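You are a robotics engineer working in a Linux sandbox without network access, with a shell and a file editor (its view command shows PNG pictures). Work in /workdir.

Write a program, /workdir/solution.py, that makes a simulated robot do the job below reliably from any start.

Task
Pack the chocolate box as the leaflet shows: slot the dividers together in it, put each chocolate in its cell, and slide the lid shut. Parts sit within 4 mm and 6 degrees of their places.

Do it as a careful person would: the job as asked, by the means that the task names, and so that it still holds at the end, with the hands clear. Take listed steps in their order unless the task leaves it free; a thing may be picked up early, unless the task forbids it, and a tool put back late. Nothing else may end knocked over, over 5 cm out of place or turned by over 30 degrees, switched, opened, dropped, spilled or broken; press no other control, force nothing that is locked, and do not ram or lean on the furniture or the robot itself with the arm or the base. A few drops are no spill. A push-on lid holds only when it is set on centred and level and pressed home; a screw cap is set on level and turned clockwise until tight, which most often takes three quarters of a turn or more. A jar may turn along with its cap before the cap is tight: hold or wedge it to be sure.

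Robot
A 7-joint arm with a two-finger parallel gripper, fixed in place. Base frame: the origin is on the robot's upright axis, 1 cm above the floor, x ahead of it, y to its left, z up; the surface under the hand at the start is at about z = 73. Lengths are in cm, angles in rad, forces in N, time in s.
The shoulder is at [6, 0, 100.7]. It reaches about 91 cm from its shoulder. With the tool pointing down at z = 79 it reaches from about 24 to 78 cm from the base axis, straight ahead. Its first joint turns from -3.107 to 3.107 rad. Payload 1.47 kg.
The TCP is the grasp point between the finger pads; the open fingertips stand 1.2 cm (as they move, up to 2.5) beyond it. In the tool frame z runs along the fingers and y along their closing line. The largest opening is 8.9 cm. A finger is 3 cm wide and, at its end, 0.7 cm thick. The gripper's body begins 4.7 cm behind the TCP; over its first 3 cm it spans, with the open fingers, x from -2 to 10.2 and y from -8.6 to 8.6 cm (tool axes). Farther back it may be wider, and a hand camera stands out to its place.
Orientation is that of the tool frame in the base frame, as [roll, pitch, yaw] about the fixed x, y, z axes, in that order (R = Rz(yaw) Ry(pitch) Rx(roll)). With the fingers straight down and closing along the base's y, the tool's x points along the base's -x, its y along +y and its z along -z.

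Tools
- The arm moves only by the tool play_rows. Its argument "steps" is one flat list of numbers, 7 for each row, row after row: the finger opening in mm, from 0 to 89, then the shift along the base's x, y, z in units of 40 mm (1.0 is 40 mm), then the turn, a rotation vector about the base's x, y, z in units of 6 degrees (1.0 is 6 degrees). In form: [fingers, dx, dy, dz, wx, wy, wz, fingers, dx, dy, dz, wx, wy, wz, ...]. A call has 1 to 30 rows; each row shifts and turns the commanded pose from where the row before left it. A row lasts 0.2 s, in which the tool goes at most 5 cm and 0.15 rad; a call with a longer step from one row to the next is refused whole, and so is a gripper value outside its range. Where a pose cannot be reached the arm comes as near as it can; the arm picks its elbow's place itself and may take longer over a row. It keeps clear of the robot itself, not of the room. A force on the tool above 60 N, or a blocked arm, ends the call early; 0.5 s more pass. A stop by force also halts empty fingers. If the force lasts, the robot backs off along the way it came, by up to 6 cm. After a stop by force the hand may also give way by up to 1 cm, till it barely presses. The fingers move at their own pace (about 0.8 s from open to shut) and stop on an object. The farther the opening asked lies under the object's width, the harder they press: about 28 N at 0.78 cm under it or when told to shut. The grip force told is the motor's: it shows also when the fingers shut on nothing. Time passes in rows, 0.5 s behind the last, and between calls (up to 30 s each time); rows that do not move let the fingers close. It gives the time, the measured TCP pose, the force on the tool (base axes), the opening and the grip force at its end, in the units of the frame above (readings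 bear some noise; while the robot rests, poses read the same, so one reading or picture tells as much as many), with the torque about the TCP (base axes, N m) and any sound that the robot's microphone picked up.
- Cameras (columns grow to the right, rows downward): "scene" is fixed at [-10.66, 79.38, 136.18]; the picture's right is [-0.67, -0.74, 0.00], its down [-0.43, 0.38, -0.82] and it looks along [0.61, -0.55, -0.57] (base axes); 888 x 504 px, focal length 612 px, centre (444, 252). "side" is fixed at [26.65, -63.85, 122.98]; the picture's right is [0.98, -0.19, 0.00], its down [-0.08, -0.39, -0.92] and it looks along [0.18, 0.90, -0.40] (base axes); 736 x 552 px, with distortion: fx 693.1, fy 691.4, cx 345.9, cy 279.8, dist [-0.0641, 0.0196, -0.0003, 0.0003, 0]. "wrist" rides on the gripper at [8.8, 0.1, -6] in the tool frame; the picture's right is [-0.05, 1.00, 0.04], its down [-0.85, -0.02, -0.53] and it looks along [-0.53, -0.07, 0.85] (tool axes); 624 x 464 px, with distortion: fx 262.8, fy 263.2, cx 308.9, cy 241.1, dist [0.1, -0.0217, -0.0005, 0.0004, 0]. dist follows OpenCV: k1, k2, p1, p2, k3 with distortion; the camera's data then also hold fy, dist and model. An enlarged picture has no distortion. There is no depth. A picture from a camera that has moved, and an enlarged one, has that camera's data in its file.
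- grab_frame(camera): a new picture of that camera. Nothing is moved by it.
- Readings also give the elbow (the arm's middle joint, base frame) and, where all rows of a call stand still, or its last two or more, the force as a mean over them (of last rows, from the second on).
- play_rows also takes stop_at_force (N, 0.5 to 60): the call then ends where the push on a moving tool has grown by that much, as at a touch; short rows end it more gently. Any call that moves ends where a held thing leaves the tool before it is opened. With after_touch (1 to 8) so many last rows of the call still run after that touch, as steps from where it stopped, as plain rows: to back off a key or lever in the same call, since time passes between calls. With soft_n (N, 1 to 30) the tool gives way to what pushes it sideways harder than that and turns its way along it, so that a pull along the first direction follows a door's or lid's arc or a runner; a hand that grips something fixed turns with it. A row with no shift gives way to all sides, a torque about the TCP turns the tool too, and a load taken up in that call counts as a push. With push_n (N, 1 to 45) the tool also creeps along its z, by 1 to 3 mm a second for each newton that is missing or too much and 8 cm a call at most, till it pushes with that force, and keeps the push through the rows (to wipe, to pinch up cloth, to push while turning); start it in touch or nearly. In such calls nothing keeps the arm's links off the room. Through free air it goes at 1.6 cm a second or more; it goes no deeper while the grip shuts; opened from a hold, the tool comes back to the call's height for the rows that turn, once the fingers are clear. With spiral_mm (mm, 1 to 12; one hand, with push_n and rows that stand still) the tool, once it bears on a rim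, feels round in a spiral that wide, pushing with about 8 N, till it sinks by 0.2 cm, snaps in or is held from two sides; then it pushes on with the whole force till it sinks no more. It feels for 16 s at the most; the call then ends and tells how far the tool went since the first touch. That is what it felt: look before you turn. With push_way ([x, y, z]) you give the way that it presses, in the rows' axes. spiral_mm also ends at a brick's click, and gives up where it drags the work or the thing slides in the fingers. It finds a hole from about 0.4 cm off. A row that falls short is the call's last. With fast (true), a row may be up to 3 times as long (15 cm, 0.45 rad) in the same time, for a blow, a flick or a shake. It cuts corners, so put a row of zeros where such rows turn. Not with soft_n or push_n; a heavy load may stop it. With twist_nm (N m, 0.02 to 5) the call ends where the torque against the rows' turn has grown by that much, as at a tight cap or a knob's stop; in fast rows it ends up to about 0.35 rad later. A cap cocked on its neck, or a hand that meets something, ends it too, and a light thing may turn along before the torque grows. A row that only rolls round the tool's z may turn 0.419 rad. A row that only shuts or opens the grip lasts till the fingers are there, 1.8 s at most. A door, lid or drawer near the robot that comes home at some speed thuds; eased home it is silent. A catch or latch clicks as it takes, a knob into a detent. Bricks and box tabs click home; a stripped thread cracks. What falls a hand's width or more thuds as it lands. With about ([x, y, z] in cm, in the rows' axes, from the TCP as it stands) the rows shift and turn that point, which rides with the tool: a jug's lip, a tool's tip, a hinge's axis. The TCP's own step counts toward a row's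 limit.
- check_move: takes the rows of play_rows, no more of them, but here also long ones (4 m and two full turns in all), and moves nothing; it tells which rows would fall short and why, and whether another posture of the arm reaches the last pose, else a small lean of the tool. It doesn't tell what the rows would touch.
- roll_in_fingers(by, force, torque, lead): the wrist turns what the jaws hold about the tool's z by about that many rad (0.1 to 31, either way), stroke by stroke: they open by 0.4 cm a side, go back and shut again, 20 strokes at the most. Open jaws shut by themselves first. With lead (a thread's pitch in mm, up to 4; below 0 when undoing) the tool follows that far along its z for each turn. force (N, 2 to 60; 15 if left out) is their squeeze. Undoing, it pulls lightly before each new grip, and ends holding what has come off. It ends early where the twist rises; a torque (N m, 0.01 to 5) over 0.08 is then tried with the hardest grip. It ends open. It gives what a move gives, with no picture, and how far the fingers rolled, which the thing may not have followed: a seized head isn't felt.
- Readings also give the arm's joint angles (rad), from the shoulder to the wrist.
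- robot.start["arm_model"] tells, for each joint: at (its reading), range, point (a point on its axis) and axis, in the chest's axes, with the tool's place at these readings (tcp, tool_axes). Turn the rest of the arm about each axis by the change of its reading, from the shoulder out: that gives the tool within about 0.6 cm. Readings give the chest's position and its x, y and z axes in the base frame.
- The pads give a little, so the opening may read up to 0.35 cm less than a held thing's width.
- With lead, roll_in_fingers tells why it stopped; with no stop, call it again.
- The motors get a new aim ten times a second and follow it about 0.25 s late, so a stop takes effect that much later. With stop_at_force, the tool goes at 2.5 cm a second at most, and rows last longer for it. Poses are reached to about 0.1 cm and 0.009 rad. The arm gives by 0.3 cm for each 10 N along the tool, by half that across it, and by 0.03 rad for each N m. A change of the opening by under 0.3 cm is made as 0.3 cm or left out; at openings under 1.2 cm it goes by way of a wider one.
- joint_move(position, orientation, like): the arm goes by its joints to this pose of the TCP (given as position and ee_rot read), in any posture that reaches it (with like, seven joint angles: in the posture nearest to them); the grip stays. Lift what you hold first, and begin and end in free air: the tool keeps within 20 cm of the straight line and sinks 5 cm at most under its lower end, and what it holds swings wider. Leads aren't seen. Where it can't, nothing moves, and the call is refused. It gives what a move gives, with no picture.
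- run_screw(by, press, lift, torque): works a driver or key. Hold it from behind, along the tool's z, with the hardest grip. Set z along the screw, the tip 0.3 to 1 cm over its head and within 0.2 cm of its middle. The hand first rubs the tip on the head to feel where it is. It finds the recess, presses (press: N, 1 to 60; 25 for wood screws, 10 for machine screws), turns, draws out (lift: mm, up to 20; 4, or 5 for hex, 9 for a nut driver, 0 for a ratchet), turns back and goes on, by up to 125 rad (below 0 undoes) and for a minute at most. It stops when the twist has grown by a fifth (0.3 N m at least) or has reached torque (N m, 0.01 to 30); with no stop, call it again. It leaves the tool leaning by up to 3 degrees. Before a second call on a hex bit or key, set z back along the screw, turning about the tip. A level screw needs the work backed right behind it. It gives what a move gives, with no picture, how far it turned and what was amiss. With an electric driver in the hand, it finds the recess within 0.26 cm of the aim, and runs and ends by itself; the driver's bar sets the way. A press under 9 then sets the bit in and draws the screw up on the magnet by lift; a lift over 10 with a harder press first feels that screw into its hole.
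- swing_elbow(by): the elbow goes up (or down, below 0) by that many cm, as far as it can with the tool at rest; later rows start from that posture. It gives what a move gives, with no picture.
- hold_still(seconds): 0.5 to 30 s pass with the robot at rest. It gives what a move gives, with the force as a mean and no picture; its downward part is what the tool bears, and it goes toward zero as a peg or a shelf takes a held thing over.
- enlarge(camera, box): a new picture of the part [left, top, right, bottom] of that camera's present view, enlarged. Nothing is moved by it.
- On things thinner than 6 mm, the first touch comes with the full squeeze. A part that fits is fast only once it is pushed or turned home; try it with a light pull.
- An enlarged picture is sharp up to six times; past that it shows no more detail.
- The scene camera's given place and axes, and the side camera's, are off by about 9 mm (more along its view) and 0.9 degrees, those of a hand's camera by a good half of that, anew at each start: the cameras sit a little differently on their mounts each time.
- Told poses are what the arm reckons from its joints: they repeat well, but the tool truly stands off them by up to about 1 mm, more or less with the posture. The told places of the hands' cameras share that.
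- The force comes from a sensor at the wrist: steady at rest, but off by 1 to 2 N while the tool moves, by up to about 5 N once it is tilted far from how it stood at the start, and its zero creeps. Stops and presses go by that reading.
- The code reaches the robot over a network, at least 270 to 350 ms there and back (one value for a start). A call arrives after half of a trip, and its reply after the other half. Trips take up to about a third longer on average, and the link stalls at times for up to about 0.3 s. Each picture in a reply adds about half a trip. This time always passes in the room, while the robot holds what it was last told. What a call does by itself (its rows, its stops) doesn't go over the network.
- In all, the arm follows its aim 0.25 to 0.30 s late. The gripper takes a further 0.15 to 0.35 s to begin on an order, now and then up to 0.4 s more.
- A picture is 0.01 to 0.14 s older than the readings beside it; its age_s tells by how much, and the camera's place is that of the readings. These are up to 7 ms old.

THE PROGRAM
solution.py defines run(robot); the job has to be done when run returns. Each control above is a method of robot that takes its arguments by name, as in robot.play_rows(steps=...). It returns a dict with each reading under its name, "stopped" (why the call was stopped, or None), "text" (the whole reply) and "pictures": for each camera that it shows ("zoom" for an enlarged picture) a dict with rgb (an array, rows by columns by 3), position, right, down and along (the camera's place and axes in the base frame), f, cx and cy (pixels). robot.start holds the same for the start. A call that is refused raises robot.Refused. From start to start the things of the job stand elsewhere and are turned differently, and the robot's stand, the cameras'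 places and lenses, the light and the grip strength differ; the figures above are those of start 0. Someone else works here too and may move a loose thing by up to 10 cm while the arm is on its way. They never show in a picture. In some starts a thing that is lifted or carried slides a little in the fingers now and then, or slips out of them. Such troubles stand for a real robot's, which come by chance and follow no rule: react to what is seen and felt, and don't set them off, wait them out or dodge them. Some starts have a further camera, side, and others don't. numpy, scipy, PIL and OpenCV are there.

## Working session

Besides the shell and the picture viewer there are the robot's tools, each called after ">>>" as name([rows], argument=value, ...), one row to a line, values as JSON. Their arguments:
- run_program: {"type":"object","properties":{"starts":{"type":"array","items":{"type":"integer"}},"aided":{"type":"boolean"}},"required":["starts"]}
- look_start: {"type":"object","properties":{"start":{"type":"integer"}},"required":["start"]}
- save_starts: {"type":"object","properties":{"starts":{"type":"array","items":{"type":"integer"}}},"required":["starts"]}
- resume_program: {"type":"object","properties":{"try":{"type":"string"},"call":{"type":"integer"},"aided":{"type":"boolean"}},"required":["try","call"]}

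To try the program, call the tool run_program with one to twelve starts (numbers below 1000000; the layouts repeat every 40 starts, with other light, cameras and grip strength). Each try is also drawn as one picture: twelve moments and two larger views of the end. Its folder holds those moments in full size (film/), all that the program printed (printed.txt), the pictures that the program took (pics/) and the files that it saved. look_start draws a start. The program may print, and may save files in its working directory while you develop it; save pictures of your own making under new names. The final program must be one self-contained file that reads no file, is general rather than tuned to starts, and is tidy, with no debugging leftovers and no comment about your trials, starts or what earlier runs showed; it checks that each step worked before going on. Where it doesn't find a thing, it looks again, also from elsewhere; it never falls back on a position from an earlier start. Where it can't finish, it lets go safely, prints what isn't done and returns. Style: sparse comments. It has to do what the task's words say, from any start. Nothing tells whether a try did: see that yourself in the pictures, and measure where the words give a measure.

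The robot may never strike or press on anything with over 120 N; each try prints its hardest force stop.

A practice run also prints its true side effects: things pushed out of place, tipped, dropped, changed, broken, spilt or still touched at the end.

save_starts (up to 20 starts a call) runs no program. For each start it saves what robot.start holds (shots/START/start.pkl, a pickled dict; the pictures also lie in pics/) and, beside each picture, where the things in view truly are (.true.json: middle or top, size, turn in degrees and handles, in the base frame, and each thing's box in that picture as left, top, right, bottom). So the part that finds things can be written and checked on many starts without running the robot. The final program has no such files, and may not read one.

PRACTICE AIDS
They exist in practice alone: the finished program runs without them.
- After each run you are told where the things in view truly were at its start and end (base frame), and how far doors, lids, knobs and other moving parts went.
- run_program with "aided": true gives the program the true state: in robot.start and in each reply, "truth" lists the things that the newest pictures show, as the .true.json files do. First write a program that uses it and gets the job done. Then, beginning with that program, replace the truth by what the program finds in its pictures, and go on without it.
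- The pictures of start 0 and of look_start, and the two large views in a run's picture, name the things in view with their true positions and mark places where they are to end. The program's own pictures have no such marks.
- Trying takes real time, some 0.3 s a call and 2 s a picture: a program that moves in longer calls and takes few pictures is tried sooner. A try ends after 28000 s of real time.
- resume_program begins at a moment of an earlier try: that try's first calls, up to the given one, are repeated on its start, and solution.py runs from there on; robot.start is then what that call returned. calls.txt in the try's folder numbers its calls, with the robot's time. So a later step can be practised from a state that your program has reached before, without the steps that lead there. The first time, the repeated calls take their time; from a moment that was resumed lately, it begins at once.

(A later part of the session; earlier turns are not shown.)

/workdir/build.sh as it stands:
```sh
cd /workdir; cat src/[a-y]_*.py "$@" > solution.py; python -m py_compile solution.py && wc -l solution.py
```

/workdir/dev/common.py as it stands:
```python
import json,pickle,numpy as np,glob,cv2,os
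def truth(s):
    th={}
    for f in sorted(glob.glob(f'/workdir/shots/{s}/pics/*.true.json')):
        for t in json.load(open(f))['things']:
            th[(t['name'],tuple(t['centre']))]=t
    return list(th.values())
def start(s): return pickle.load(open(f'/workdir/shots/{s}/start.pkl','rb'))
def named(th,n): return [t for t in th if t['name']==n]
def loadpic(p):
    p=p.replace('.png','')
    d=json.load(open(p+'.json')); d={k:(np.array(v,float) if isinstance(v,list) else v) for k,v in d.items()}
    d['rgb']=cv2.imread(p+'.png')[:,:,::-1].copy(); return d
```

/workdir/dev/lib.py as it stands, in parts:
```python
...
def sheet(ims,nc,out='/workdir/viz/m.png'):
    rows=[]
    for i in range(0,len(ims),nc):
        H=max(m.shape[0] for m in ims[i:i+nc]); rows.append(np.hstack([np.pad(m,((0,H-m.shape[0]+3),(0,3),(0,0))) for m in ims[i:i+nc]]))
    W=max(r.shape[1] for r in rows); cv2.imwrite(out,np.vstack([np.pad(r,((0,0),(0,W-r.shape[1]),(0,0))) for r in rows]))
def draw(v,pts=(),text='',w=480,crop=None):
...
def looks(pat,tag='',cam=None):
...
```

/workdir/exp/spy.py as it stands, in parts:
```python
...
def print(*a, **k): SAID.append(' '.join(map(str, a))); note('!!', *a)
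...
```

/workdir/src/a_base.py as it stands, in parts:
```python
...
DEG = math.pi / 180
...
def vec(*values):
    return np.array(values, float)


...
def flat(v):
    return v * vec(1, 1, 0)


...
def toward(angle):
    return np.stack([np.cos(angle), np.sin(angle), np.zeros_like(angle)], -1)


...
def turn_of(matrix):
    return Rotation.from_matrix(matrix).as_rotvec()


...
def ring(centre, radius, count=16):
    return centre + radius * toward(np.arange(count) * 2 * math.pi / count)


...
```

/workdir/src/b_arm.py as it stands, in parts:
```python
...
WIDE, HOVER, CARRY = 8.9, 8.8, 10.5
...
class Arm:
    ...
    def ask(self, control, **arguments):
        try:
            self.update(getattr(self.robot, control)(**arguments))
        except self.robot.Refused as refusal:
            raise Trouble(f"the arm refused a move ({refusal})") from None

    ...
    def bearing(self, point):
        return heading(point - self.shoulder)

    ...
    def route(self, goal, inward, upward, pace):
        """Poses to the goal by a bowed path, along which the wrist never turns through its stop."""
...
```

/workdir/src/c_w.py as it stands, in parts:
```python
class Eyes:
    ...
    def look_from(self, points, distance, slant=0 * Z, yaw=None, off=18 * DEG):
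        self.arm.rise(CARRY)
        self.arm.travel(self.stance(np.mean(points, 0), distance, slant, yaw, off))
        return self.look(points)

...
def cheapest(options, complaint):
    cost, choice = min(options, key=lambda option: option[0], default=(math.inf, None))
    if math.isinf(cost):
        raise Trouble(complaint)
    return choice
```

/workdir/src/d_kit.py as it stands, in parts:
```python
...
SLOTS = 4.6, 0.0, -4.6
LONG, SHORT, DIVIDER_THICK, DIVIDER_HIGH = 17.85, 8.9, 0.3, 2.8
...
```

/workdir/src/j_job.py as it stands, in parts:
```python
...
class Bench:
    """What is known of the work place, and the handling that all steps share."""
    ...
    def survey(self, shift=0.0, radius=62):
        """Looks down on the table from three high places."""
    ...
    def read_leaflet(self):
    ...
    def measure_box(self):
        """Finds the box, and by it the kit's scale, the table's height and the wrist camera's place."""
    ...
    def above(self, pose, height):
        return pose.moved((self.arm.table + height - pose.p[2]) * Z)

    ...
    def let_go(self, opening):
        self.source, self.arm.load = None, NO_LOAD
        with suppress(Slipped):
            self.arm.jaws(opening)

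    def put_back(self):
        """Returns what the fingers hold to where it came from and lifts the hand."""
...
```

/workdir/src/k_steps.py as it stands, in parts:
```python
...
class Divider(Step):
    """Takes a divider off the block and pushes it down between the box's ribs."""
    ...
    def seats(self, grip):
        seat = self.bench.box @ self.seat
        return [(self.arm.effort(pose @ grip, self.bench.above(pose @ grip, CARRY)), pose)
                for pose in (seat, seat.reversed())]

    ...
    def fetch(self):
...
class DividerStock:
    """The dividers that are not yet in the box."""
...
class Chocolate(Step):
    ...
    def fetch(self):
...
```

>>> run_program(starts=[34,36,37,38,39,15,20,25,27], aided=true)

```text
start 34: the program ran to its end; ended at 850 s after 423 calls; force stops 0; side effects: none; picture: runs/032_start34/film.png
truly, at the start (base frame, cm): chocolate box middle [49.5, 31.5, 77.0], turned -158.0 degrees; long divider middle [23.2, 53.9, 76.6], turned 81.0 degrees; short divider middle [28.2, 53.0, 76.6], turned -99.0 degrees; short divider middle [31.7, 52.4, 76.6], turned -99.0 degrees; short divider middle [35.2, 51.8, 76.6], turned -99.0 degrees; dark chocolate truffle middle [57.0, -1.0, 76.6], turned 94.0 degrees; gold foil praline middle [45.7, 7.1, 76.7], turned 37.0 degrees; white chocolate praline middle [49.5, 3.7, 76.4], turned 130.0 degrees; red foil praline middle [57.3, -6.1, 76.5], turned -69.0 degrees; white chocolate praline middle [56.0, 6.7, 76.4], turned -48.0 degrees; red foil praline middle [62.1, -6.3, 76.5], turned -4.0 degrees; dark chocolate truffle middle [53.3, 12.0, 76.6], turned 159.0 degrees; gold foil praline middle [53.0, -1.3, 76.7], turned -140.0 degrees; sliding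 lid middle [62.8, 15.6, 76.9], turned 118.0 degrees; divider block middle [29.9, 52.7, 75.5], turned -9.0 degrees; chocolate box leaflet middle [64.9, 56.4, 88.6], turned -49.0 degrees
truly, at the end (base frame, cm): chocolate box middle [52.7, 39.1, 77.0], turned -159.0 degrees; long divider middle [52.7, 39.1, 76.5], turned 21.0 degrees; short divider middle [52.8, 39.1, 76.5], turned 111.0 degrees; short divider middle [48.7, 37.6, 76.5], turned 112.0 degrees; short divider middle [56.8, 40.7, 76.5], turned 111.0 degrees; dark chocolate truffle middle [49.9, 40.4, 76.4], turned 27.0 degrees; gold foil praline middle [45.8, 38.7, 76.6], turned 0.0 degrees; white chocolate praline middle [51.7, 36.3, 76.2], turned 66.0 degrees; red foil praline middle [54.0, 41.9, 76.3], turned -147.0 degrees; white chocolate praline middle [58.0, 43.5, 76.2], turned 179.0 degrees; red foil praline middle [47.5, 34.7, 76.3], turned 73.0 degrees; dark chocolate truffle middle [59.5, 39.4, 76.4], turned -59.0 degrees; gold foil praline middle [55.6, 37.8, 76.6], turned 141.0 degrees; sliding lid middle [52.4, 38.9, 79.2], turned -159.0 degrees; lid rest middle [61.6, 17.4, 75.4], turned -76.0 degrees; chocolate box leaflet middle [64.9, 56.4, 88.6], turned -49.0 degrees
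0 troubles; The box is packed and its lid is shut.

start 36: the program ran to its end; ended at 1285 s after 590 calls; force stops 0; side effects: none; picture: runs/032_start36/film.png
truly, at the start (base frame, cm): chocolate box middle [18.3, 40.8, 76.9], turned 2.0 degrees; long divider middle [-0.7, 72.4, 76.5], turned 23.0 degrees; short divider middle [-2.5, 68.2, 76.5], turned -173.0 degrees; short divider middle [0.7, 63.3, 76.5], turned -166.0 degrees; short divider middle [1.5, 59.8, 76.5], turned 14.0 degrees; dark chocolate truffle middle [32.2, 23.2, 76.5], turned 88.0 degrees; gold foil praline middle [40.9, 18.4, 76.6], turned -22.0 degrees; white chocolate praline middle [36.9, 23.4, 76.2], turned 110.0 degrees; red foil praline middle [49.1, 14.7, 76.3], turned -13.0 degrees; white chocolate praline middle [37.9, 28.0, 76.2], turned -142.0 degrees; red foil praline middle [51.2, 19.7, 76.3], turned 162.0 degrees; dark chocolate truffle middle [32.4, 30.1, 76.5], turned 2.0 degrees; gold foil praline middle [43.8, 24.9, 76.6], turned 2.0 degrees; sliding lid middle [45.8, 45.5, 76.4], turned -8.0 degrees; chocolate platter middle [41.6, 23.6, 74.9], turned -29.0 degrees; lid rest middle [44.8, 43.9, 75.2], turned -73.0 degrees
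truly, at the end (base frame, cm): chocolate box middle [25.6, 46.9, 76.9], turned 3.0 degrees; long divider middle [25.6, 46.9, 76.4], turned 3.0 degrees; short divider middle [25.6, 46.9, 76.4], turned -87.0 degrees; short divider middle [30.1, 47.1, 76.4], turned 93.0 degrees; short divider middle [7.1, 57.8, 74.8], turned 27.0 degrees; dark chocolate truffle middle [32.2, 23.2, 76.5], turned 88.0 degrees; gold foil praline middle [40.9, 18.4, 76.6], turned -22.0 degrees; white chocolate praline middle [36.9, 23.4, 76.2], turned 110.0 degrees; red foil praline middle [49.1, 14.7, 76.3], turned -13.0 degrees; white chocolate praline middle [37.9, 28.0, 76.2], turned -142.0 degrees; red foil praline middle [51.2, 19.7, 76.3], turned 162.0 degrees; dark chocolate truffle middle [32.4, 30.1, 76.5], turned 2.0 degrees; gold foil praline middle [43.8, 24.9, 76.6], turned 2.0 degrees; sliding lid middle [45.8, 45.5, 76.4], turned -8.0 degrees; lid rest middle [44.8, 43.9, 75.2], turned -73.0 degrees; chocolate platter middle [41.6, 23.6, 74.9], turned -29.0 degrees
7 troubles; Not done from this step on. Short divider 3: it did not work after several attempts.

start 37: the program ran to its end; ended at 811 s after 417 calls; force stops 0; side effects: none; picture: runs/032_start37/film.png
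truly, at the start (base frame, cm): chocolate box middle [21.3, 50.5, 75.7], turned -137.0 degrees; long divider middle [3.3, 62.3, 75.4], turned 70.0 degrees; short divider middle [6.4, 61.1, 75.4], turned -117.0 degrees; short divider middle [12.7, 59.7, 75.4], turned -115.0 degrees; short divider middle [15.3, 56.4, 75.4], turned -124.0 degrees; dark chocolate truffle middle [51.7, 15.8, 75.4], turned 96.0 degrees; gold foil praline middle [35.6, 25.2, 75.5], turned -20.0 degrees; white chocolate praline middle [36.7, 19.0, 75.2], turned -23.0 degrees; red foil praline middle [46.5, 21.5, 75.3], turned -138.0 degrees; white chocolate praline middle [39.5, 21.9, 75.2], turned 74.0 degrees; red foil praline middle [43.0, 12.6, 75.3], turned 123.0 degrees; dark chocolate truffle middle [31.7, 22.7, 75.4], turned 50.0 degrees; gold foil praline middle [48.6, 10.3, 75.5], turned -108.0 degrees; sliding lid middle [44.8, 34.9, 75.7], turned -91.0 degrees; lid rest middle [45.2, 33.8, 74.1], turned -43.0 degrees; chocolate platter middle [41.4, 19.0, 73.9], turned -33.0 degrees
truly, at the end (base frame, cm): chocolate box middle [23.0, 52.5, 75.7], turned -138.0 degrees; long divider middle [23.0, 52.5, 75.3], turned 42.0 degrees; short divider middle [23.1, 52.5, 75.3], turned 132.0 degrees; short divider middle [26.2, 55.3, 75.3], turned 133.0 degrees; short divider middle [19.9, 49.6, 75.3], turned 132.0 degrees; dark chocolate truffle middle [29.0, 55.2, 75.2], turned -102.0 degrees; gold foil praline middle [16.9, 49.8, 75.4], turned -70.0 degrees; white chocolate praline middle [26.1, 58.5, 75.0], turned 34.0 degrees; red foil praline middle [19.8, 46.6, 75.1], turned -81.0 degrees; white chocolate praline middle [22.9, 49.3, 75.0], turned -17.0 degrees; red foil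 praline middle [23.1, 55.3, 75.1], turned 60.0 degrees; dark chocolate truffle middle [20.0, 52.6, 75.2], turned -46.0 degrees; gold foil praline middle [26.1, 52.1, 75.4], turned -170.0 degrees; sliding lid middle [22.8, 52.2, 77.9], turned -138.0 degrees; divider block middle [9.9, 60.9, 74.2], turned -28.0 degrees; chocolate box leaflet middle [38.7, 67.8, 86.1], turned -37.0 degrees
0 troubles; The box is packed and its lid is shut.

start 38: the program ran to its end; ended at 903 s after 454 calls; force stops 0; side effects: none; picture: runs/032_start38/film.png
truly, at the start (base frame, cm): chocolate box middle [24.3, 60.7, 75.9], turned -112.0 degrees; long divider middle [-3.6, 67.1, 75.5], turned 82.0 degrees; short divider middle [-1.5, 66.6, 75.5], turned -101.0 degrees; short divider middle [0.9, 67.1, 75.5], turned -101.0 degrees; short divider middle [5.7, 65.3, 75.5], turned -101.0 degrees; dark chocolate truffle middle [30.7, 33.0, 75.5], turned 164.0 degrees; gold foil praline middle [43.9, 35.1, 75.6], turned -51.0 degrees; white chocolate praline middle [37.6, 30.8, 75.3], turned 174.0 degrees; red foil praline middle [45.9, 30.0, 75.4], turned 2.0 degrees; white chocolate praline middle [38.0, 39.5, 75.3], turned -79.0 degrees; red foil praline middle [53.2, 33.3, 75.4], turned -64.0 degrees; dark chocolate truffle middle [32.4, 41.1, 75.5], turned -177.0 degrees; gold foil praline middle [49.8, 28.0, 75.6], turned 66.0 degrees; sliding lid middle [55.3, 48.5, 75.7], turned -51.0 degrees; divider block middle [0.3, 66.3, 74.3], turned -11.0 degrees
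truly, at the end (base frame, cm): chocolate box middle [25.0, 61.3, 75.9], turned -112.0 degrees; long divider middle [25.0, 61.3, 75.4], turned 68.0 degrees; short divider middle [26.6, 65.4, 75.4], turned -22.0 degrees; short divider middle [25.0, 61.3, 75.4], turned 158.0 degrees; short divider middle [23.3, 57.2, 75.4], turned 158.0 degrees; dark chocolate truffle middle [22.0, 60.0, 75.3], turned 87.0 degrees; gold foil praline middle [27.8, 62.5, 75.5], turned -120.0 degrees; white chocolate praline middle [26.2, 58.4, 75.1], turned 107.0 degrees; red foil praline middle [23.7, 64.1, 75.2], turned -52.0 degrees; white chocolate praline middle [25.4, 68.3, 75.1], turned -10.0 degrees; red foil praline middle [24.6, 54.3, 75.2], turned 18.0 degrees; dark chocolate truffle middle [29.5, 66.4, 75.3], turned 145.0 degrees; gold foil praline middle [20.5, 56.0, 75.5], turned 59.0 degrees; sliding lid middle [24.8, 61.0, 78.1], turned -112.0 degrees; chocolate platter middle [41.7, 34.4, 73.9], turned -14.0 degrees; lid rest middle [51.5, 46.4, 74.2], turned -23.0 degrees
4 troubles; The box is packed and its lid is shut.

start 39: the program ran to its end; ended at 778 s after 414 calls; force stops 0; side effects: none; picture: runs/032_start39/film.png
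truly, at the start (base frame, cm): chocolate box middle [38.9, 62.6, 75.4], turned 157.0 degrees; long divider middle [10.0, 70.0, 75.1], turned 34.0 degrees; short divider middle [10.1, 65.6, 75.1], turned -149.0 degrees; short divider middle [14.7, 64.5, 75.1], turned -149.0 degrees; short divider middle [15.0, 62.0, 75.1], turned -147.0 degrees; dark chocolate truffle middle [43.6, 29.5, 75.0], turned 77.0 degrees; gold foil praline middle [51.2, 22.3, 75.2], turned -22.0 degrees; white chocolate praline middle [47.3, 26.2, 74.8], turned -26.0 degrees; red foil praline middle [52.1, 18.5, 74.9], turned 172.0 degrees; white chocolate praline middle [48.2, 32.7, 74.8], turned 68.0 degrees; red foil praline middle [58.8, 22.5, 74.9], turned -175.0 degrees; dark chocolate truffle middle [44.5, 36.1, 75.0], turned -95.0 degrees; gold foil praline middle [56.1, 26.7, 75.2], turned 41.0 degrees; sliding lid middle [58.4, 42.9, 75.1], turned -111.0 degrees; divider block middle [12.2, 66.5, 73.9], turned -57.0 degrees
truly, at the end (base frame, cm): chocolate box middle [38.0, 58.5, 75.4], turned 167.0 degrees; long divider middle [38.0, 58.5, 75.0], turned -13.0 degrees; short divider middle [33.8, 59.4, 75.0], turned 77.0 degrees; short divider middle [42.2, 57.6, 75.0], turned -103.0 degrees; short divider middle [38.0, 58.5, 75.0], turned -103.0 degrees; dark chocolate truffle middle [36.5, 61.2, 74.9], turned 147.0 degrees; gold foil praline middle [32.3, 62.2, 75.0], turned -137.0 degrees; white chocolate praline middle [44.8, 59.3, 74.7], turned -24.0 degrees; red foil praline middle [40.6, 60.2, 74.8], turned -128.0 degrees; white chocolate praline middle [35.4, 56.9, 74.7], turned 102.0 degrees; red foil praline middle [31.2, 57.5, 74.8], turned -175.0 degrees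; dark chocolate truffle middle [43.6, 55.0, 74.9], turned -24.0 degrees; gold foil praline middle [39.5, 55.9, 75.0], turned 85.0 degrees; sliding lid middle [37.7, 58.5, 77.6], turned 167.0 degrees; divider block middle [12.1, 66.6, 73.9], turned -57.0 degrees; lid rest middle [58.5, 45.6, 73.9], turned -27.0 degrees
0 troubles; The box is packed and its lid is shut.

start 15: the program ran to its end; ended at 748 s after 414 calls; force stops 0; side effects: none; picture: runs/032_start15/film.png
truly, at the start (base frame, cm): chocolate box middle [33.6, 43.7, 77.1], turned 29.0 degrees; long divider middle [7.1, 65.1, 76.8], turned 49.0 degrees; short divider middle [11.6, 61.6, 76.8], turned -140.0 degrees; short divider middle [14.0, 58.7, 76.8], turned -140.0 degrees; short divider middle [16.4, 55.9, 76.8], turned 40.0 degrees; dark chocolate truffle middle [46.7, 17.0, 76.7], turned -19.0 degrees; gold foil praline middle [46.7, 7.1, 76.8], turned 120.0 degrees; white chocolate praline middle [42.0, 14.8, 76.4], turned -155.0 degrees; red foil praline middle [50.0, 4.4, 76.5], turned -175.0 degrees; white chocolate praline middle [39.9, 20.3, 76.4], turned 165.0 degrees; red foil praline middle [54.4, 4.7, 76.5], turned -16.0 degrees; dark chocolate truffle middle [45.9, 21.4, 76.7], turned 79.0 degrees; gold foil praline middle [51.6, 14.2, 76.8], turned 133.0 degrees; sliding lid middle [50.5, 33.5, 77.0], turned -12.0 degrees; chocolate platter middle [47.3, 12.5, 75.1], turned -56.0 degrees
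truly, at the end (base frame, cm): chocolate box middle [24.4, 48.2, 77.1], turned -30.0 degrees; long divider middle [24.4, 48.2, 76.7], turned -30.0 degrees; short divider middle [28.2, 46.0, 76.7], turned -120.0 degrees; short divider middle [24.4, 48.2, 76.7], turned -120.0 degrees; short divider middle [20.5, 50.4, 76.7], turned 60.0 degrees; dark chocolate truffle middle [19.6, 53.5, 76.6], turned 39.0 degrees; gold foil praline middle [29.1, 42.8, 76.7], turned 138.0 degrees; white chocolate praline middle [17.4, 49.5, 76.3], turned -155.0 degrees; red foil praline middle [21.3, 47.4, 76.4], turned -117.0 degrees; white chocolate praline middle [27.5, 49.1, 76.3], turned -164.0 degrees; red foil praline middle [31.4, 47.1, 76.4], turned 123.0 degrees; dark chocolate truffle middle [25.3, 45.1, 76.6], turned 109.0 degrees; gold foil praline middle [23.6, 51.3, 76.7], turned 176.0 degrees; sliding lid middle [24.9, 47.8, 79.4], turned -30.0 degrees; lid rest middle [52.4, 33.6, 75.4], turned -61.0 degrees; divider block middle [11.1, 61.0, 75.5], turned -49.0 degrees
0 troubles; The box is packed and its lid is shut.

start 20: the program ran to its end; ended at 791 s after 434 calls; force stops 0; side effects: none; picture: runs/032_start20/film.png
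truly, at the start (base frame, cm): chocolate box middle [42.2, 43.8, 76.8], turned -69.0 degrees; long divider middle [28.7, 71.3, 76.5], turned 10.0 degrees; short divider middle [29.0, 65.6, 76.5], turned -163.0 degrees; short divider middle [30.1, 62.0, 76.5], turned -163.0 degrees; short divider middle [31.2, 58.4, 76.5], turned 17.0 degrees; dark chocolate truffle middle [52.0, 28.0, 76.4], turned -108.0 degrees; gold foil praline middle [62.5, 28.7, 76.6], turned 167.0 degrees; white chocolate praline middle [57.1, 26.2, 76.2], turned 132.0 degrees; red foil praline middle [66.2, 13.2, 76.3], turned 33.0 degrees; white chocolate praline middle [60.9, 21.1, 76.2], turned -44.0 degrees; red foil praline middle [68.8, 20.5, 76.3], turned -136.0 degrees; dark chocolate truffle middle [56.9, 30.9, 76.4], turned 170.0 degrees; gold foil praline middle [64.0, 24.2, 76.6], turned 99.0 degrees; sliding lid middle [81.2, 36.4, 76.7], turned 0.0 degrees; chocolate platter middle [61.7, 23.7, 74.8], turned -44.0 degrees
truly, at the end (base frame, cm): chocolate box middle [39.4, 52.6, 76.8], turned -70.0 degrees; long divider middle [39.4, 52.5, 76.4], turned 110.0 degrees; short divider middle [37.8, 56.8, 76.4], turned -160.0 degrees; short divider middle [40.9, 48.3, 76.4], turned -160.0 degrees; short divider middle [39.4, 52.5, 76.4], turned 20.0 degrees; dark chocolate truffle middle [39.2, 59.6, 76.3], turned -75.0 degrees; gold foil praline middle [40.7, 55.3, 76.4], turned 113.0 degrees; white chocolate praline middle [34.7, 58.0, 76.0], turned 81.0 degrees; red foil praline middle [43.9, 46.8, 76.1], turned 172.0 degrees; white chocolate praline middle [42.4, 51.1, 76.0], turned -41.0 degrees; red foil praline middle [36.5, 53.7, 76.1], turned -130.0 degrees;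 dark chocolate truffle middle [37.9, 49.5, 76.3], turned 127.0 degrees; gold foil praline middle [39.4, 45.3, 76.4], turned 136.0 degrees; sliding lid middle [39.5, 52.2, 79.1], turned -70.0 degrees; divider block middle [28.1, 67.0, 75.2], turned -70.0 degrees; chocolate platter middle [58.7, 21.1, 74.8], turned -38.0 degrees
0 troubles; The box is packed and its lid is shut.

start 25: the program ran to its end; ended at 813 s after 449 calls; force stops 0; side effects: none; picture: runs/032_start25/film.png
truly, at the start (base frame, cm): chocolate box middle [37.9, 40.7, 75.9], turned 58.0 degrees; long divider middle [26.4, 66.6, 75.0], turned 11.0 degrees; short divider middle [30.4, 58.5, 75.6], turned -152.0 degrees; short divider middle [30.3, 54.8, 75.6], turned -162.0 degrees; short divider middle [31.7, 53.0, 75.6], turned -157.0 degrees; dark chocolate truffle middle [60.3, 7.3, 75.5], turned -178.0 degrees; gold foil praline middle [50.7, 24.8, 75.6], turned -71.0 degrees; white chocolate praline middle [62.8, 14.3, 75.3], turned 129.0 degrees; red foil praline middle [57.6, 21.0, 75.4], turned -172.0 degrees; white chocolate praline middle [48.5, 20.4, 75.3], turned -26.0 degrees; red foil praline middle [52.5, 15.9, 75.4], turned 51.0 degrees; dark chocolate truffle middle [53.2, 11.7, 75.5], turned 33.0 degrees; gold foil praline middle [57.6, 15.9, 75.6], turned -49.0 degrees; sliding lid middle [67.7, 36.4, 75.7], turned -63.0 degrees; chocolate platter middle [56.0, 16.4, 74.0], turned -51.0 degrees
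truly, at the end (base frame, cm): chocolate box middle [38.5, 38.3, 75.9], turned 129.0 degrees; long divider middle [38.5, 38.3, 75.5], turned 129.0 degrees; short divider middle [35.7, 41.8, 75.5], turned -141.0 degrees; short divider middle [38.5, 38.3, 75.5], turned -141.0 degrees; short divider middle [41.3, 34.9, 75.5], turned -141.0 degrees; dark chocolate truffle middle [40.9, 31.7, 75.4], turned -108.0 degrees; gold foil praline middle [38.1, 35.2, 75.5], turned -65.0 degrees; white chocolate praline middle [35.4, 38.7, 75.2], turned 148.0 degrees; red foil praline middle [32.6, 42.1, 75.3], turned -165.0 degrees; white chocolate praline middle [44.5, 34.7, 75.2], turned -62.0 degrees; red foil praline middle [41.7, 38.1, 75.3], turned 74.0 degrees; dark chocolate truffle middle [38.9, 41.3, 75.4], turned 2.0 degrees; gold foil praline middle [36.1, 44.9, 75.5], turned 17.0 degrees; sliding lid middle [38.3, 38.6, 78.2], turned 129.0 degrees; divider block middle [29.6, 58.1, 74.4], turned -67.0 degrees; chocolate box leaflet middle [53.2, 69.8, 88.0], turned -49.0 degrees
1 troubles; The box is packed and its lid is shut.

start 27: the program ran to its end; ended at 717 s after 396 calls; force stops 0; side effects: none; picture: runs/032_start27/film.png
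truly, at the start (base frame, cm): chocolate box middle [38.2, 53.0, 77.2], turned -87.0 degrees; long divider middle [19.8, 72.3, 76.8], turned 68.0 degrees; short divider middle [22.2, 69.5, 76.8], turned -123.0 degrees; short divider middle [23.7, 68.2, 76.8], turned -118.0 degrees; short divider middle [26.8, 66.5, 76.8], turned 62.0 degrees; dark chocolate truffle middle [55.6, 24.5, 76.8], turned -11.0 degrees; gold foil praline middle [60.7, 17.6, 77.0], turned -26.0 degrees; white chocolate praline middle [48.7, 32.5, 76.6], turned 144.0 degrees; red foil praline middle [53.8, 28.3, 76.7], turned -142.0 degrees; white chocolate praline middle [64.3, 20.0, 76.6], turned 122.0 degrees; red foil praline middle [52.4, 35.2, 76.7], turned 171.0 degrees; dark chocolate truffle middle [59.0, 29.7, 76.8], turned -63.0 degrees; gold foil praline middle [60.8, 24.4, 77.0], turned 70.0 degrees; sliding lid middle [73.1, 31.1, 77.1], turned -173.0 degrees
truly, at the end (base frame, cm): chocolate box middle [38.3, 54.2, 77.2], turned -87.0 degrees; long divider middle [38.3, 54.1, 76.7], turned 93.0 degrees; short divider middle [38.1, 58.4, 76.7], turned -177.0 degrees; short divider middle [38.3, 54.1, 76.7], turned -177.0 degrees; short divider middle [38.5, 49.9, 76.7], turned 3.0 degrees; dark chocolate truffle middle [36.2, 51.9, 76.7], turned -104.0 degrees; gold foil praline middle [40.4, 56.5, 76.8], turned -31.0 degrees; white chocolate praline middle [35.9, 60.4, 76.4], turned 67.0 degrees; red foil praline middle [36.1, 56.1, 76.5], turned -173.0 degrees; white chocolate praline middle [40.8, 52.2, 76.4], turned 113.0 degrees; red foil praline middle [40.8, 48.0, 76.5], turned -75.0 degrees; dark chocolate truffle middle [40.1, 60.7, 76.7], turned -38.0 degrees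; gold foil praline middle [36.5, 47.7, 76.8], turned 81.0 degrees; sliding lid middle [38.3, 53.8, 79.3], turned -87.0 degrees; divider block middle [22.1, 69.1, 75.7], turned -28.0 degrees; chocolate platter middle [57.3, 27.0, 75.3], turned -54.0 degrees
1 troubles; The box is packed and its lid is shut.
```

```bash
cd /workdir/dev && python judge.py 032 12; cat t_slips.py; python t_slips.py 032; cat lib.py
```

```text
032_start15 OK  div 0.08/0 choc 0.26/0 lid 0.33/0
032_start20 OK  div 0.11/0 choc 0.26/0 lid 0.10/0
     #347 dragged [1.70 0.10 4.10] None
     #424 box searched 1.00 [-1.87 5.16 -0.08]
032_start25 OK  div 0.08/0 choc 0.15/0 lid 0.06/0
     #101 blocked [-0.04 -0.001 4.03] [-0.80 -0.50 0.10]
     #178 blocked [0.07 0.03 3.91] [-0.60 -0.60 0.50]
     #207 !! Chocolate 1 (red): the chocolate is no longer where it was.
032_start27 OK  div 0.13/0 choc 0.23/0 lid 0.13/0
     #227 !! Chocolate 4 (dark): the fingers did not get hold of the part.
032_start34 OK  div 0.13/1 choc 0.24/0 lid 0.10/0
032_start36 BAD div 4.44/0 choc 37.17/0 lid 20.13/11
     #77 blocked [0.002 0.020 1.03] [0.80 0.20 2.50]
     #145 !! Short divider 2: the part slipped out of the fingers.
     #245 !! unwind [2.87 -0.14 -0.70 1.74 -0.12 1.12 0.08]
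     #254 !! Short divider 3: no such divider is to be seen.
     #318 !! unwind [2.85 -0.13 -0.68 1.74 -0.11 1.13 0.07]
     #326 !! Short divider 3: no such divider is to be seen.
     #391 !! unwind [3.00 -0.16 -0.80 1.75 -0.16 1.12 0.11]
     #399 !! Short divider 3: no such divider is to be seen.
     #467 !! unwind [2.85 -0.14 -0.68 1.74 -0.12 1.12 0.08]
     #475 !! Short divider 3: no such divider is to be seen.
     #503 !! Short divider 3: no divider can be gripped.
     #584 !! Short divider 3: no such divider is to be seen.
032_start37 OK  div 0.10/1 choc 0.27/0 lid 0.10/0
032_start38 OK  div 0.10/1 choc 0.18/0 lid 0.10/0
     #100 !! Short divider 2: the fingers met something on the way down.
     #354 !! The lid: the part slipped out of the fingers.
     #366 !! The lid: the fingers did not get hold of the part.
     #380 !! The lid: the part slipped out of the fingers.
032_start39 OK  div 0.07/0 choc 0.30/0 lid 0.07/0
from lib import *
for f in sorted(glob.glob('/workdir/runs/%s*/calls.pkl'%(sys.argv[1] if len(sys.argv)>1 else ''))):
    C=pickle.load(open(f,'rb'))
    for i,c in enumerate(C):
        if 'left the tool' in (c.get('stopped') or ''):
            j=i
            while j>0 and not (C[j]['name']=='play_rows' and len(C[j]['args']['steps'])==7 and C[j]['finger_force']>1 and C[j-1].get('finger_force',9)<1): j-=1
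            print(f.split('/')[-2],i+1,'grip',j+1,C[j].get('position'),C[j].get('opening'),'dt %.1f'%(c['time']-C[j]['time']),'moved',np.subtract(c['position'],C[j]['position']).round(1))
032_start36 145 grip 143 [3.6, 60.3, 79.25] 0.29 dt 4.3 moved [ 5.8 -3.9  6. ]
032_start38 354 grip 352 [60.38, 42.09, 78.39] 1.32 dt 5.8 moved [-22.2  -3.8   7.7]
032_start38 380 grip 379 [40.98, 37.16, 78.17] 1.32 dt 1.7 moved [-0.   0.   3.6]
import sys,glob,time
for f in sorted(glob.glob('/workdir/src/[a-y]_*.py')): exec(compile(open(f).read(),f,'exec'))
from common import *
def sheet(ims,nc,out='/workdir/viz/m.png'):
    rows=[]
    for i in range(0,len(ims),nc):
        H=max(m.shape[0] for m in ims[i:i+nc]); rows.append(np.hstack([np.pad(m,((0,H-m.shape[0]+3),(0,3),(0,0))) for m in ims[i:i+nc]]))
    W=max(r.shape[1] for r in rows); cv2.imwrite(out,np.vstack([np.pad(r,((0,0),(0,W-r.shape[1]),(0,0))) for r in rows]))
def draw(v,pts=(),text='',w=480,crop=None):
    im=v.rgb[:,:,::-1].copy(); o=vec(0,0)
    if crop is not None:
        u=v.project(np.array(crop)); a=np.clip(u.min(0),0,v.size-9).astype(int); b=np.clip(u.max(0),a+8,v.size).astype(int); im=im[a[1]:b[1],a[0]:b[0]]; o=a
    k=w/max(im.shape[1],im.shape[0]); im=cv2.resize(im,None,fx=k,fy=k,interpolation=cv2.INTER_AREA if k<1 else cv2.INTER_CUBIC)
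    for i,P in enumerate(pts):
        for u in (v.project(np.array(P).reshape(-1,3))-o+.5)*k-.5:
            if abs(u).max()<5000: cv2.circle(im,tuple(int(round(c*8)) for c in u),9,[(255,0,0),(0,0,255),(255,0,255),(255,255,0),(0,255,0)][i%5],-1,cv2.LINE_AA,3)
    cv2.putText(im,str(text),(3,14),0,.5,(0,0,255),1,cv2.LINE_AA); return im
def ortho(v,pose,xr,yr,ppc,text=''):
    xs=np.arange(xr[0],xr[1],1/ppc); ys=np.arange(yr[1],yr[0],-1/ppc)
    im=np.nan_to_num(v.sample(v.rgb.astype(np.float32),pose(xs[None,:,None]*X+ys[:,None,None]*Y)))[:,:,::-1].astype(np.uint8).copy()
    cv2.putText(im,str(text),(3,14),0,.5,(0,0,255),1,cv2.LINE_AA); return im
def logs():
    for f in ['/workdir/runs/010_start1/log.pkl']+sorted(glob.glob('/workdir/runs/011_*/log.pkl'),key=lambda f:int(f.split('start')[1].split('/')[0])):
        s=int(f.split('start')[1].split('/')[0]); yield s,pickle.load(open(f,'rb'))
def views(log,tag,fix=Pose()): return [View(l['pic'],fix) for l in log if l['tag']==tag]
np.set_printoptions(suppress=True,linewidth=170,precision=3,legacy='1.25')
def cal(s):
    c=pickle.load(open('/workdir/dev/cal.pkl','rb'))[s]; return Pose(c[0],c[1]),Pose(c[2],c[3]),c[4]
class L: pass
def looks(pat,tag='',cam=None):
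    for d in sorted(sum([glob.glob('/workdir/runs/%s*/looks.pkl'%p if 'start' not in p else '/workdir/runs/%s/looks.pkl'%p) for p in pat.split(',')],[])):
        d=d[:-10]; C=pickle.load(open(d+'/calls.pkl','rb')); K=pickle.load(open(d+'/looks.pkl','rb'))
        P=sorted([p for p in glob.glob(d+'/pics/*.png')],key=lambda p:int(os.path.basename(p).split('_')[0]))[-len(K):]
        for k,p in zip(K,P):
            if all(any(t in x for x in k['tags']) for t in tag.split('+')) and cam in (None,k['cam']):
                l=L(); l.__dict__.update(k); l.run=d.split('/')[-1]; l.path=p
                l.view=View(loadpic(p)).placed(Pose(*k['pose'])); l.view.hidden=cv2.imdecode(k['hidden'],0)
                l.box=k['box'] and Pose(*k['box']); l.tool=Pose(*k['tool']); l.truth=C[k['call']-1].get('truth',[]); yield l
```

```bash
cd /workdir/dev && cat > t_flat.py <<'E'
from lib import *
ims=[]
for run in sys.argv[1:]:
    C=pickle.load(open('/workdir/runs/%s/calls.pkl'%run,'rb'))
    at=[i for i,c in enumerate(C) if 'left the tool' in (c.get('stopped') or '')][0]
    n=0
    for l in looks(run,'DividerStock.find+look_twice'):
        if l.call>at and n<2:
            n+=1; ims.append(draw(l.view,text=run,w=620))
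            if n==1: print(run,[(t['name'][:5],t['centre'],t['yaw'],t['tilt']) for t in l.truth if 'divider' in t['name']], l.table)
sheet(ims,2)
E
python t_slips.py | grep -v ^01; 
```

```text
025_start12 30 grip 28 [3.59, 70.52, 78.35] 0.28 dt 4.2 moved [ 8.9 -8.6  5.9]
025_start18 110 grip 109 [13.82, 48.19, 77.81] 0.29 dt 2.5 moved [0.  0.  5.9]
026_start8 509 grip 508 [49.56, 23.74, 78.7] 2.47 dt 2.1 moved [ 0.  -0.   3.1]
027_start1 1268 grip 1267 [61.06, 4.64, 78.14] 2.35 dt 1.1 moved [-0.  -0.1  0.8]
027_start4 329 grip 323 [53.88, 16.41, 77.95] 2.55 dt 9.5 moved [-0.   0.2  0.2]
027_start5 609 grip 608 [40.04, 15.56, 79.07] 2.43 dt 1.1 moved [-0.2  0.   1.1]
027_start5 1049 grip 1043 [45.75, 21.98, 78.75] 2.49 dt 9.1 moved [-0.  -0.1  0.1]
028_start24 131 grip 130 [22.77, 68.49, 77.87] 0.27 dt 2.0 moved [0. 0. 5.]
032_start36 145 grip 143 [3.6, 60.3, 79.25] 0.29 dt 4.3 moved [ 5.8 -3.9  6. ]
032_start38 354 grip 352 [60.38, 42.09, 78.39] 1.32 dt 5.8 moved [-22.2  -3.8   7.7]
032_start38 380 grip 379 [40.98, 37.16, 78.17] 1.32 dt 1.7 moved [-0.   0.   3.6]
```

```bash
cd /workdir/dev && python t_flat.py 025_start12 025_start18 028_start24 032_start36
```

```text
025_start12 [('long ', [9.9, 64.5, 75.2], 74.0, 82), ('short', [8.8, 70.6, 75.7], -90.0, 5), ('short', [11.1, 70.6, 75.0], -90.0, 64), ('short', [16.3, 70.7, 75.7], -90.0, 0), ('divid', [10.8, 70.7, 74.5], 0.0, 0)] 73.68641439411249
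025_start18 [('long ', [38.8, 44.4, 75.0], 143.0, 0), ('short', [13.6, 52.5, 75.1], -139.0, 0), ('short', [15.5, 49.7, 75.1], -135.0, 0), ('short', [35.3, 47.0, 75.0], -127.0, 0), ('divid', [14.9, 49.8, 73.9], -49.0, 0)] 73.17203606261631
028_start24 [('long ', [41.6, 51.8, 75.2], 74.0, 0), ('short', [25.2, 70.1, 75.3], -148.0, 0), ('short', [41.6, 51.8, 75.2], 164.0, 0), ('short', [40.4, 47.7, 75.2], 164.0, 0), ('divid', [25.2, 69.9, 74.1], -51.0, 0)] 73.37449788072978
032_start36 [('long ', [25.6, 46.9, 76.4], 3.0, 0), ('short', [-2.5, 68.2, 76.5], -173.0, 0), ('short', [30.1, 47.1, 76.4], 93.0, 0), ('short', [7.1, 57.8, 74.8], 27.0, 90), ('divid', [0.2, 65.1, 75.3], -76.0, 0)] 74.72033339864818
```

View /workdir/viz/m.png

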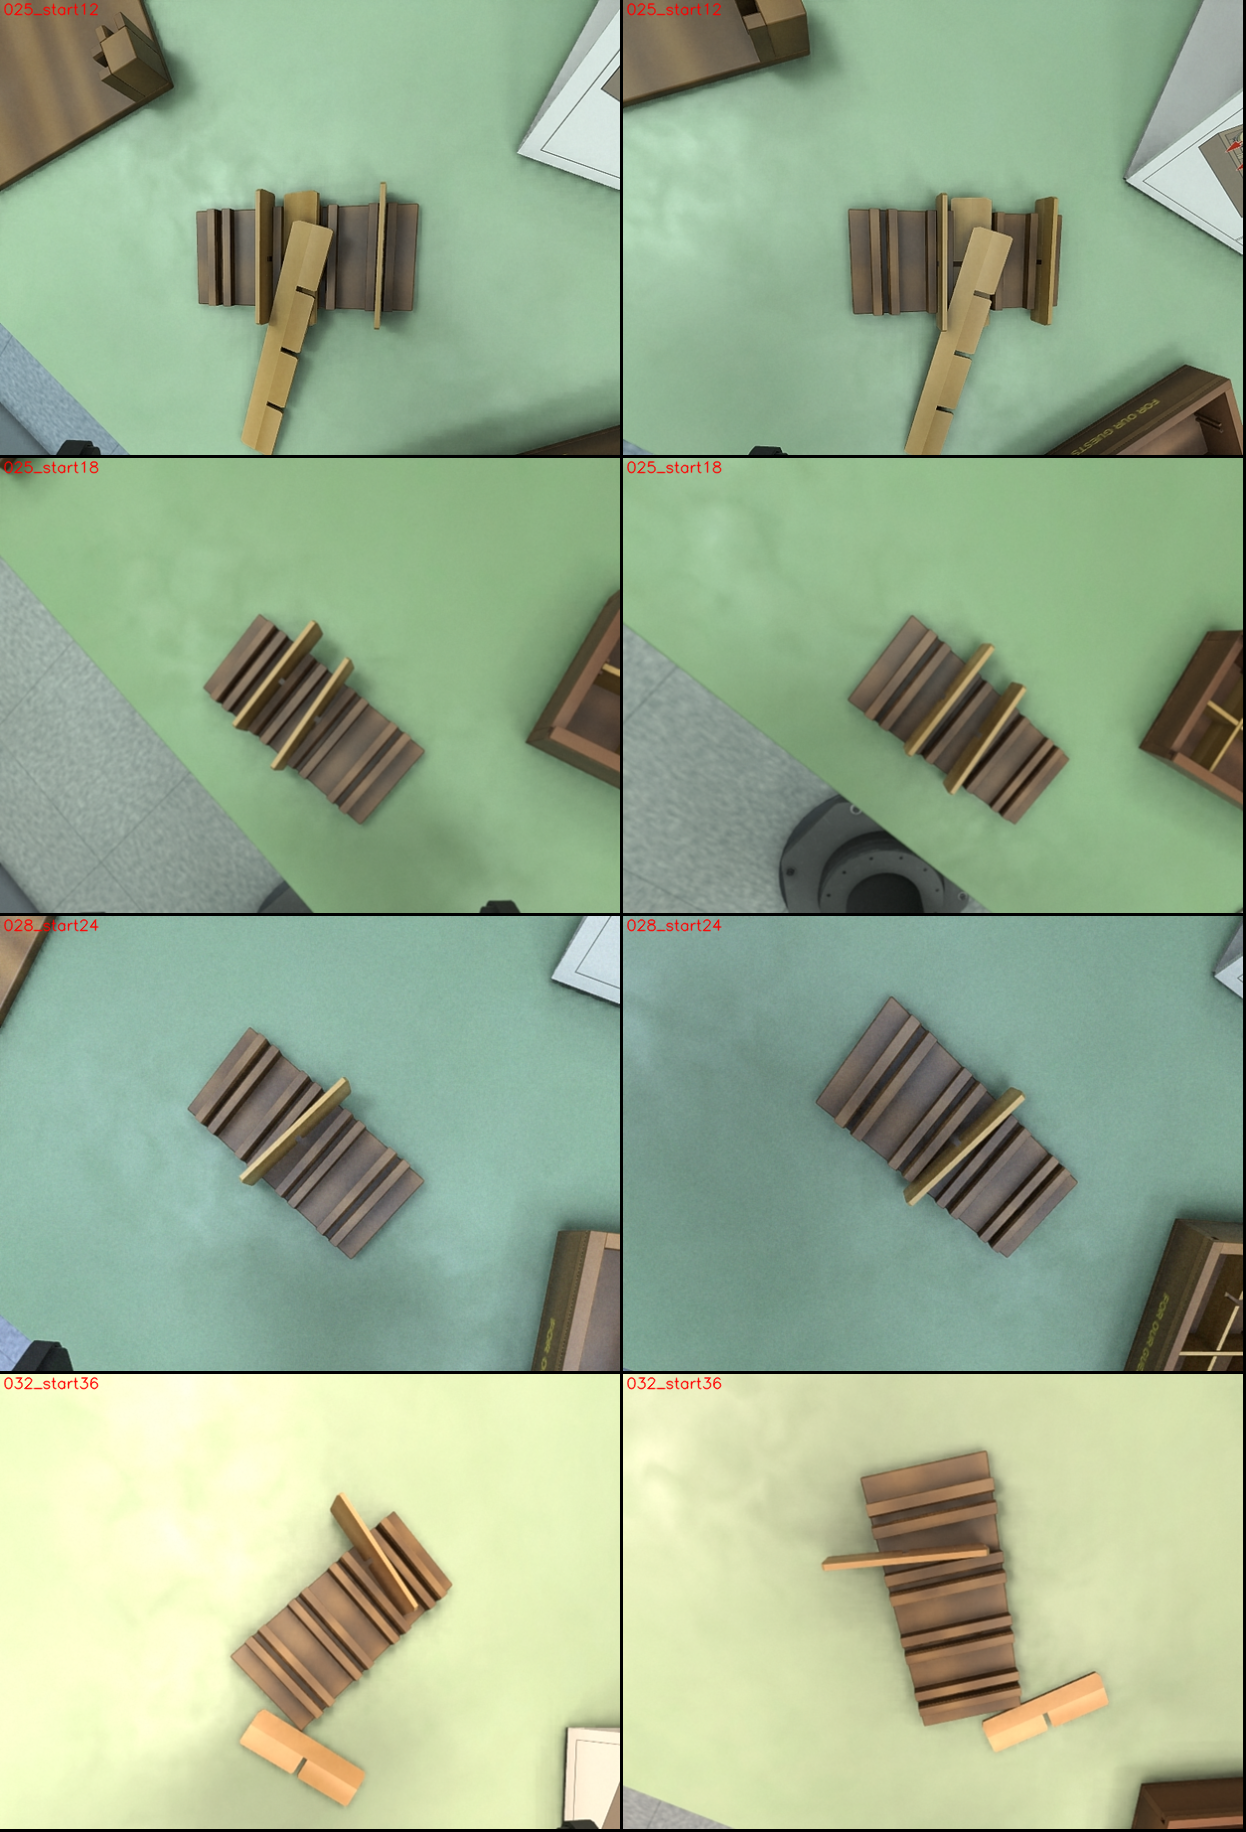

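```bash
cd /workdir && cat > exp/drop.py <<'E'


def lose(bench, step, grip, share):
    arm = bench.arm
    seat = cheapest(step.seats(grip), "")
    path = arm.route(bench.above(seat @ grip, CARRY), 0, 0, 3.0)
    n = int(share * len(path))
    rows, before = [], arm.pose
    for i, pose in enumerate(([arm.pose] * 2 + path)[:n + 4]):
        rows += [0 if i < n else 13, *(pose.p - before.p) / 4, *turn_of(pose.R @ before.R.T) / (6 * DEG)]
        before = pose
    arm.ask("play_rows", steps=[float(v) for v in rows[:210]])
    bench.let_go(WIDE)


def run(robot):
    bench = Bench(robot)
    rng = np.random.default_rng(int(robot.start['pictures']['scene']['rgb'].sum()))
    bench.survey(); bench.read_leaflet(); bench.measure_box()
    stock = DividerStock(bench)
    steps = [Divider(bench, stock, LONG, 0.0)] + [Divider(bench, stock, SHORT, x) for x in SLOTS]
    if rng.random() < 0.4:
        steps.pop(0).run()
    for step in steps:
        try:
            lose(bench, step, step.fetch(), rng.random() ** 1.7 * 0.8)
            spot = flat(bench.arm.pose.p) + (bench.arm.table + 1.5) * Z
            for angle in bench.arm.bearing(spot) + vec(-1.2, math.pi, 1.2):
                fallen_look(bench, spot, angle)
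        except Trouble as t: print('FAILED', t); bench.put_back()
    print('end')


def fallen_look(bench, spot, angle):
    bench.eyes.look_from(ring(spot, 16), 27, 0.35 * toward(angle))
E
bash build.sh exp/drop.py exp/spy.py
```

```text
1943 solution.py
```

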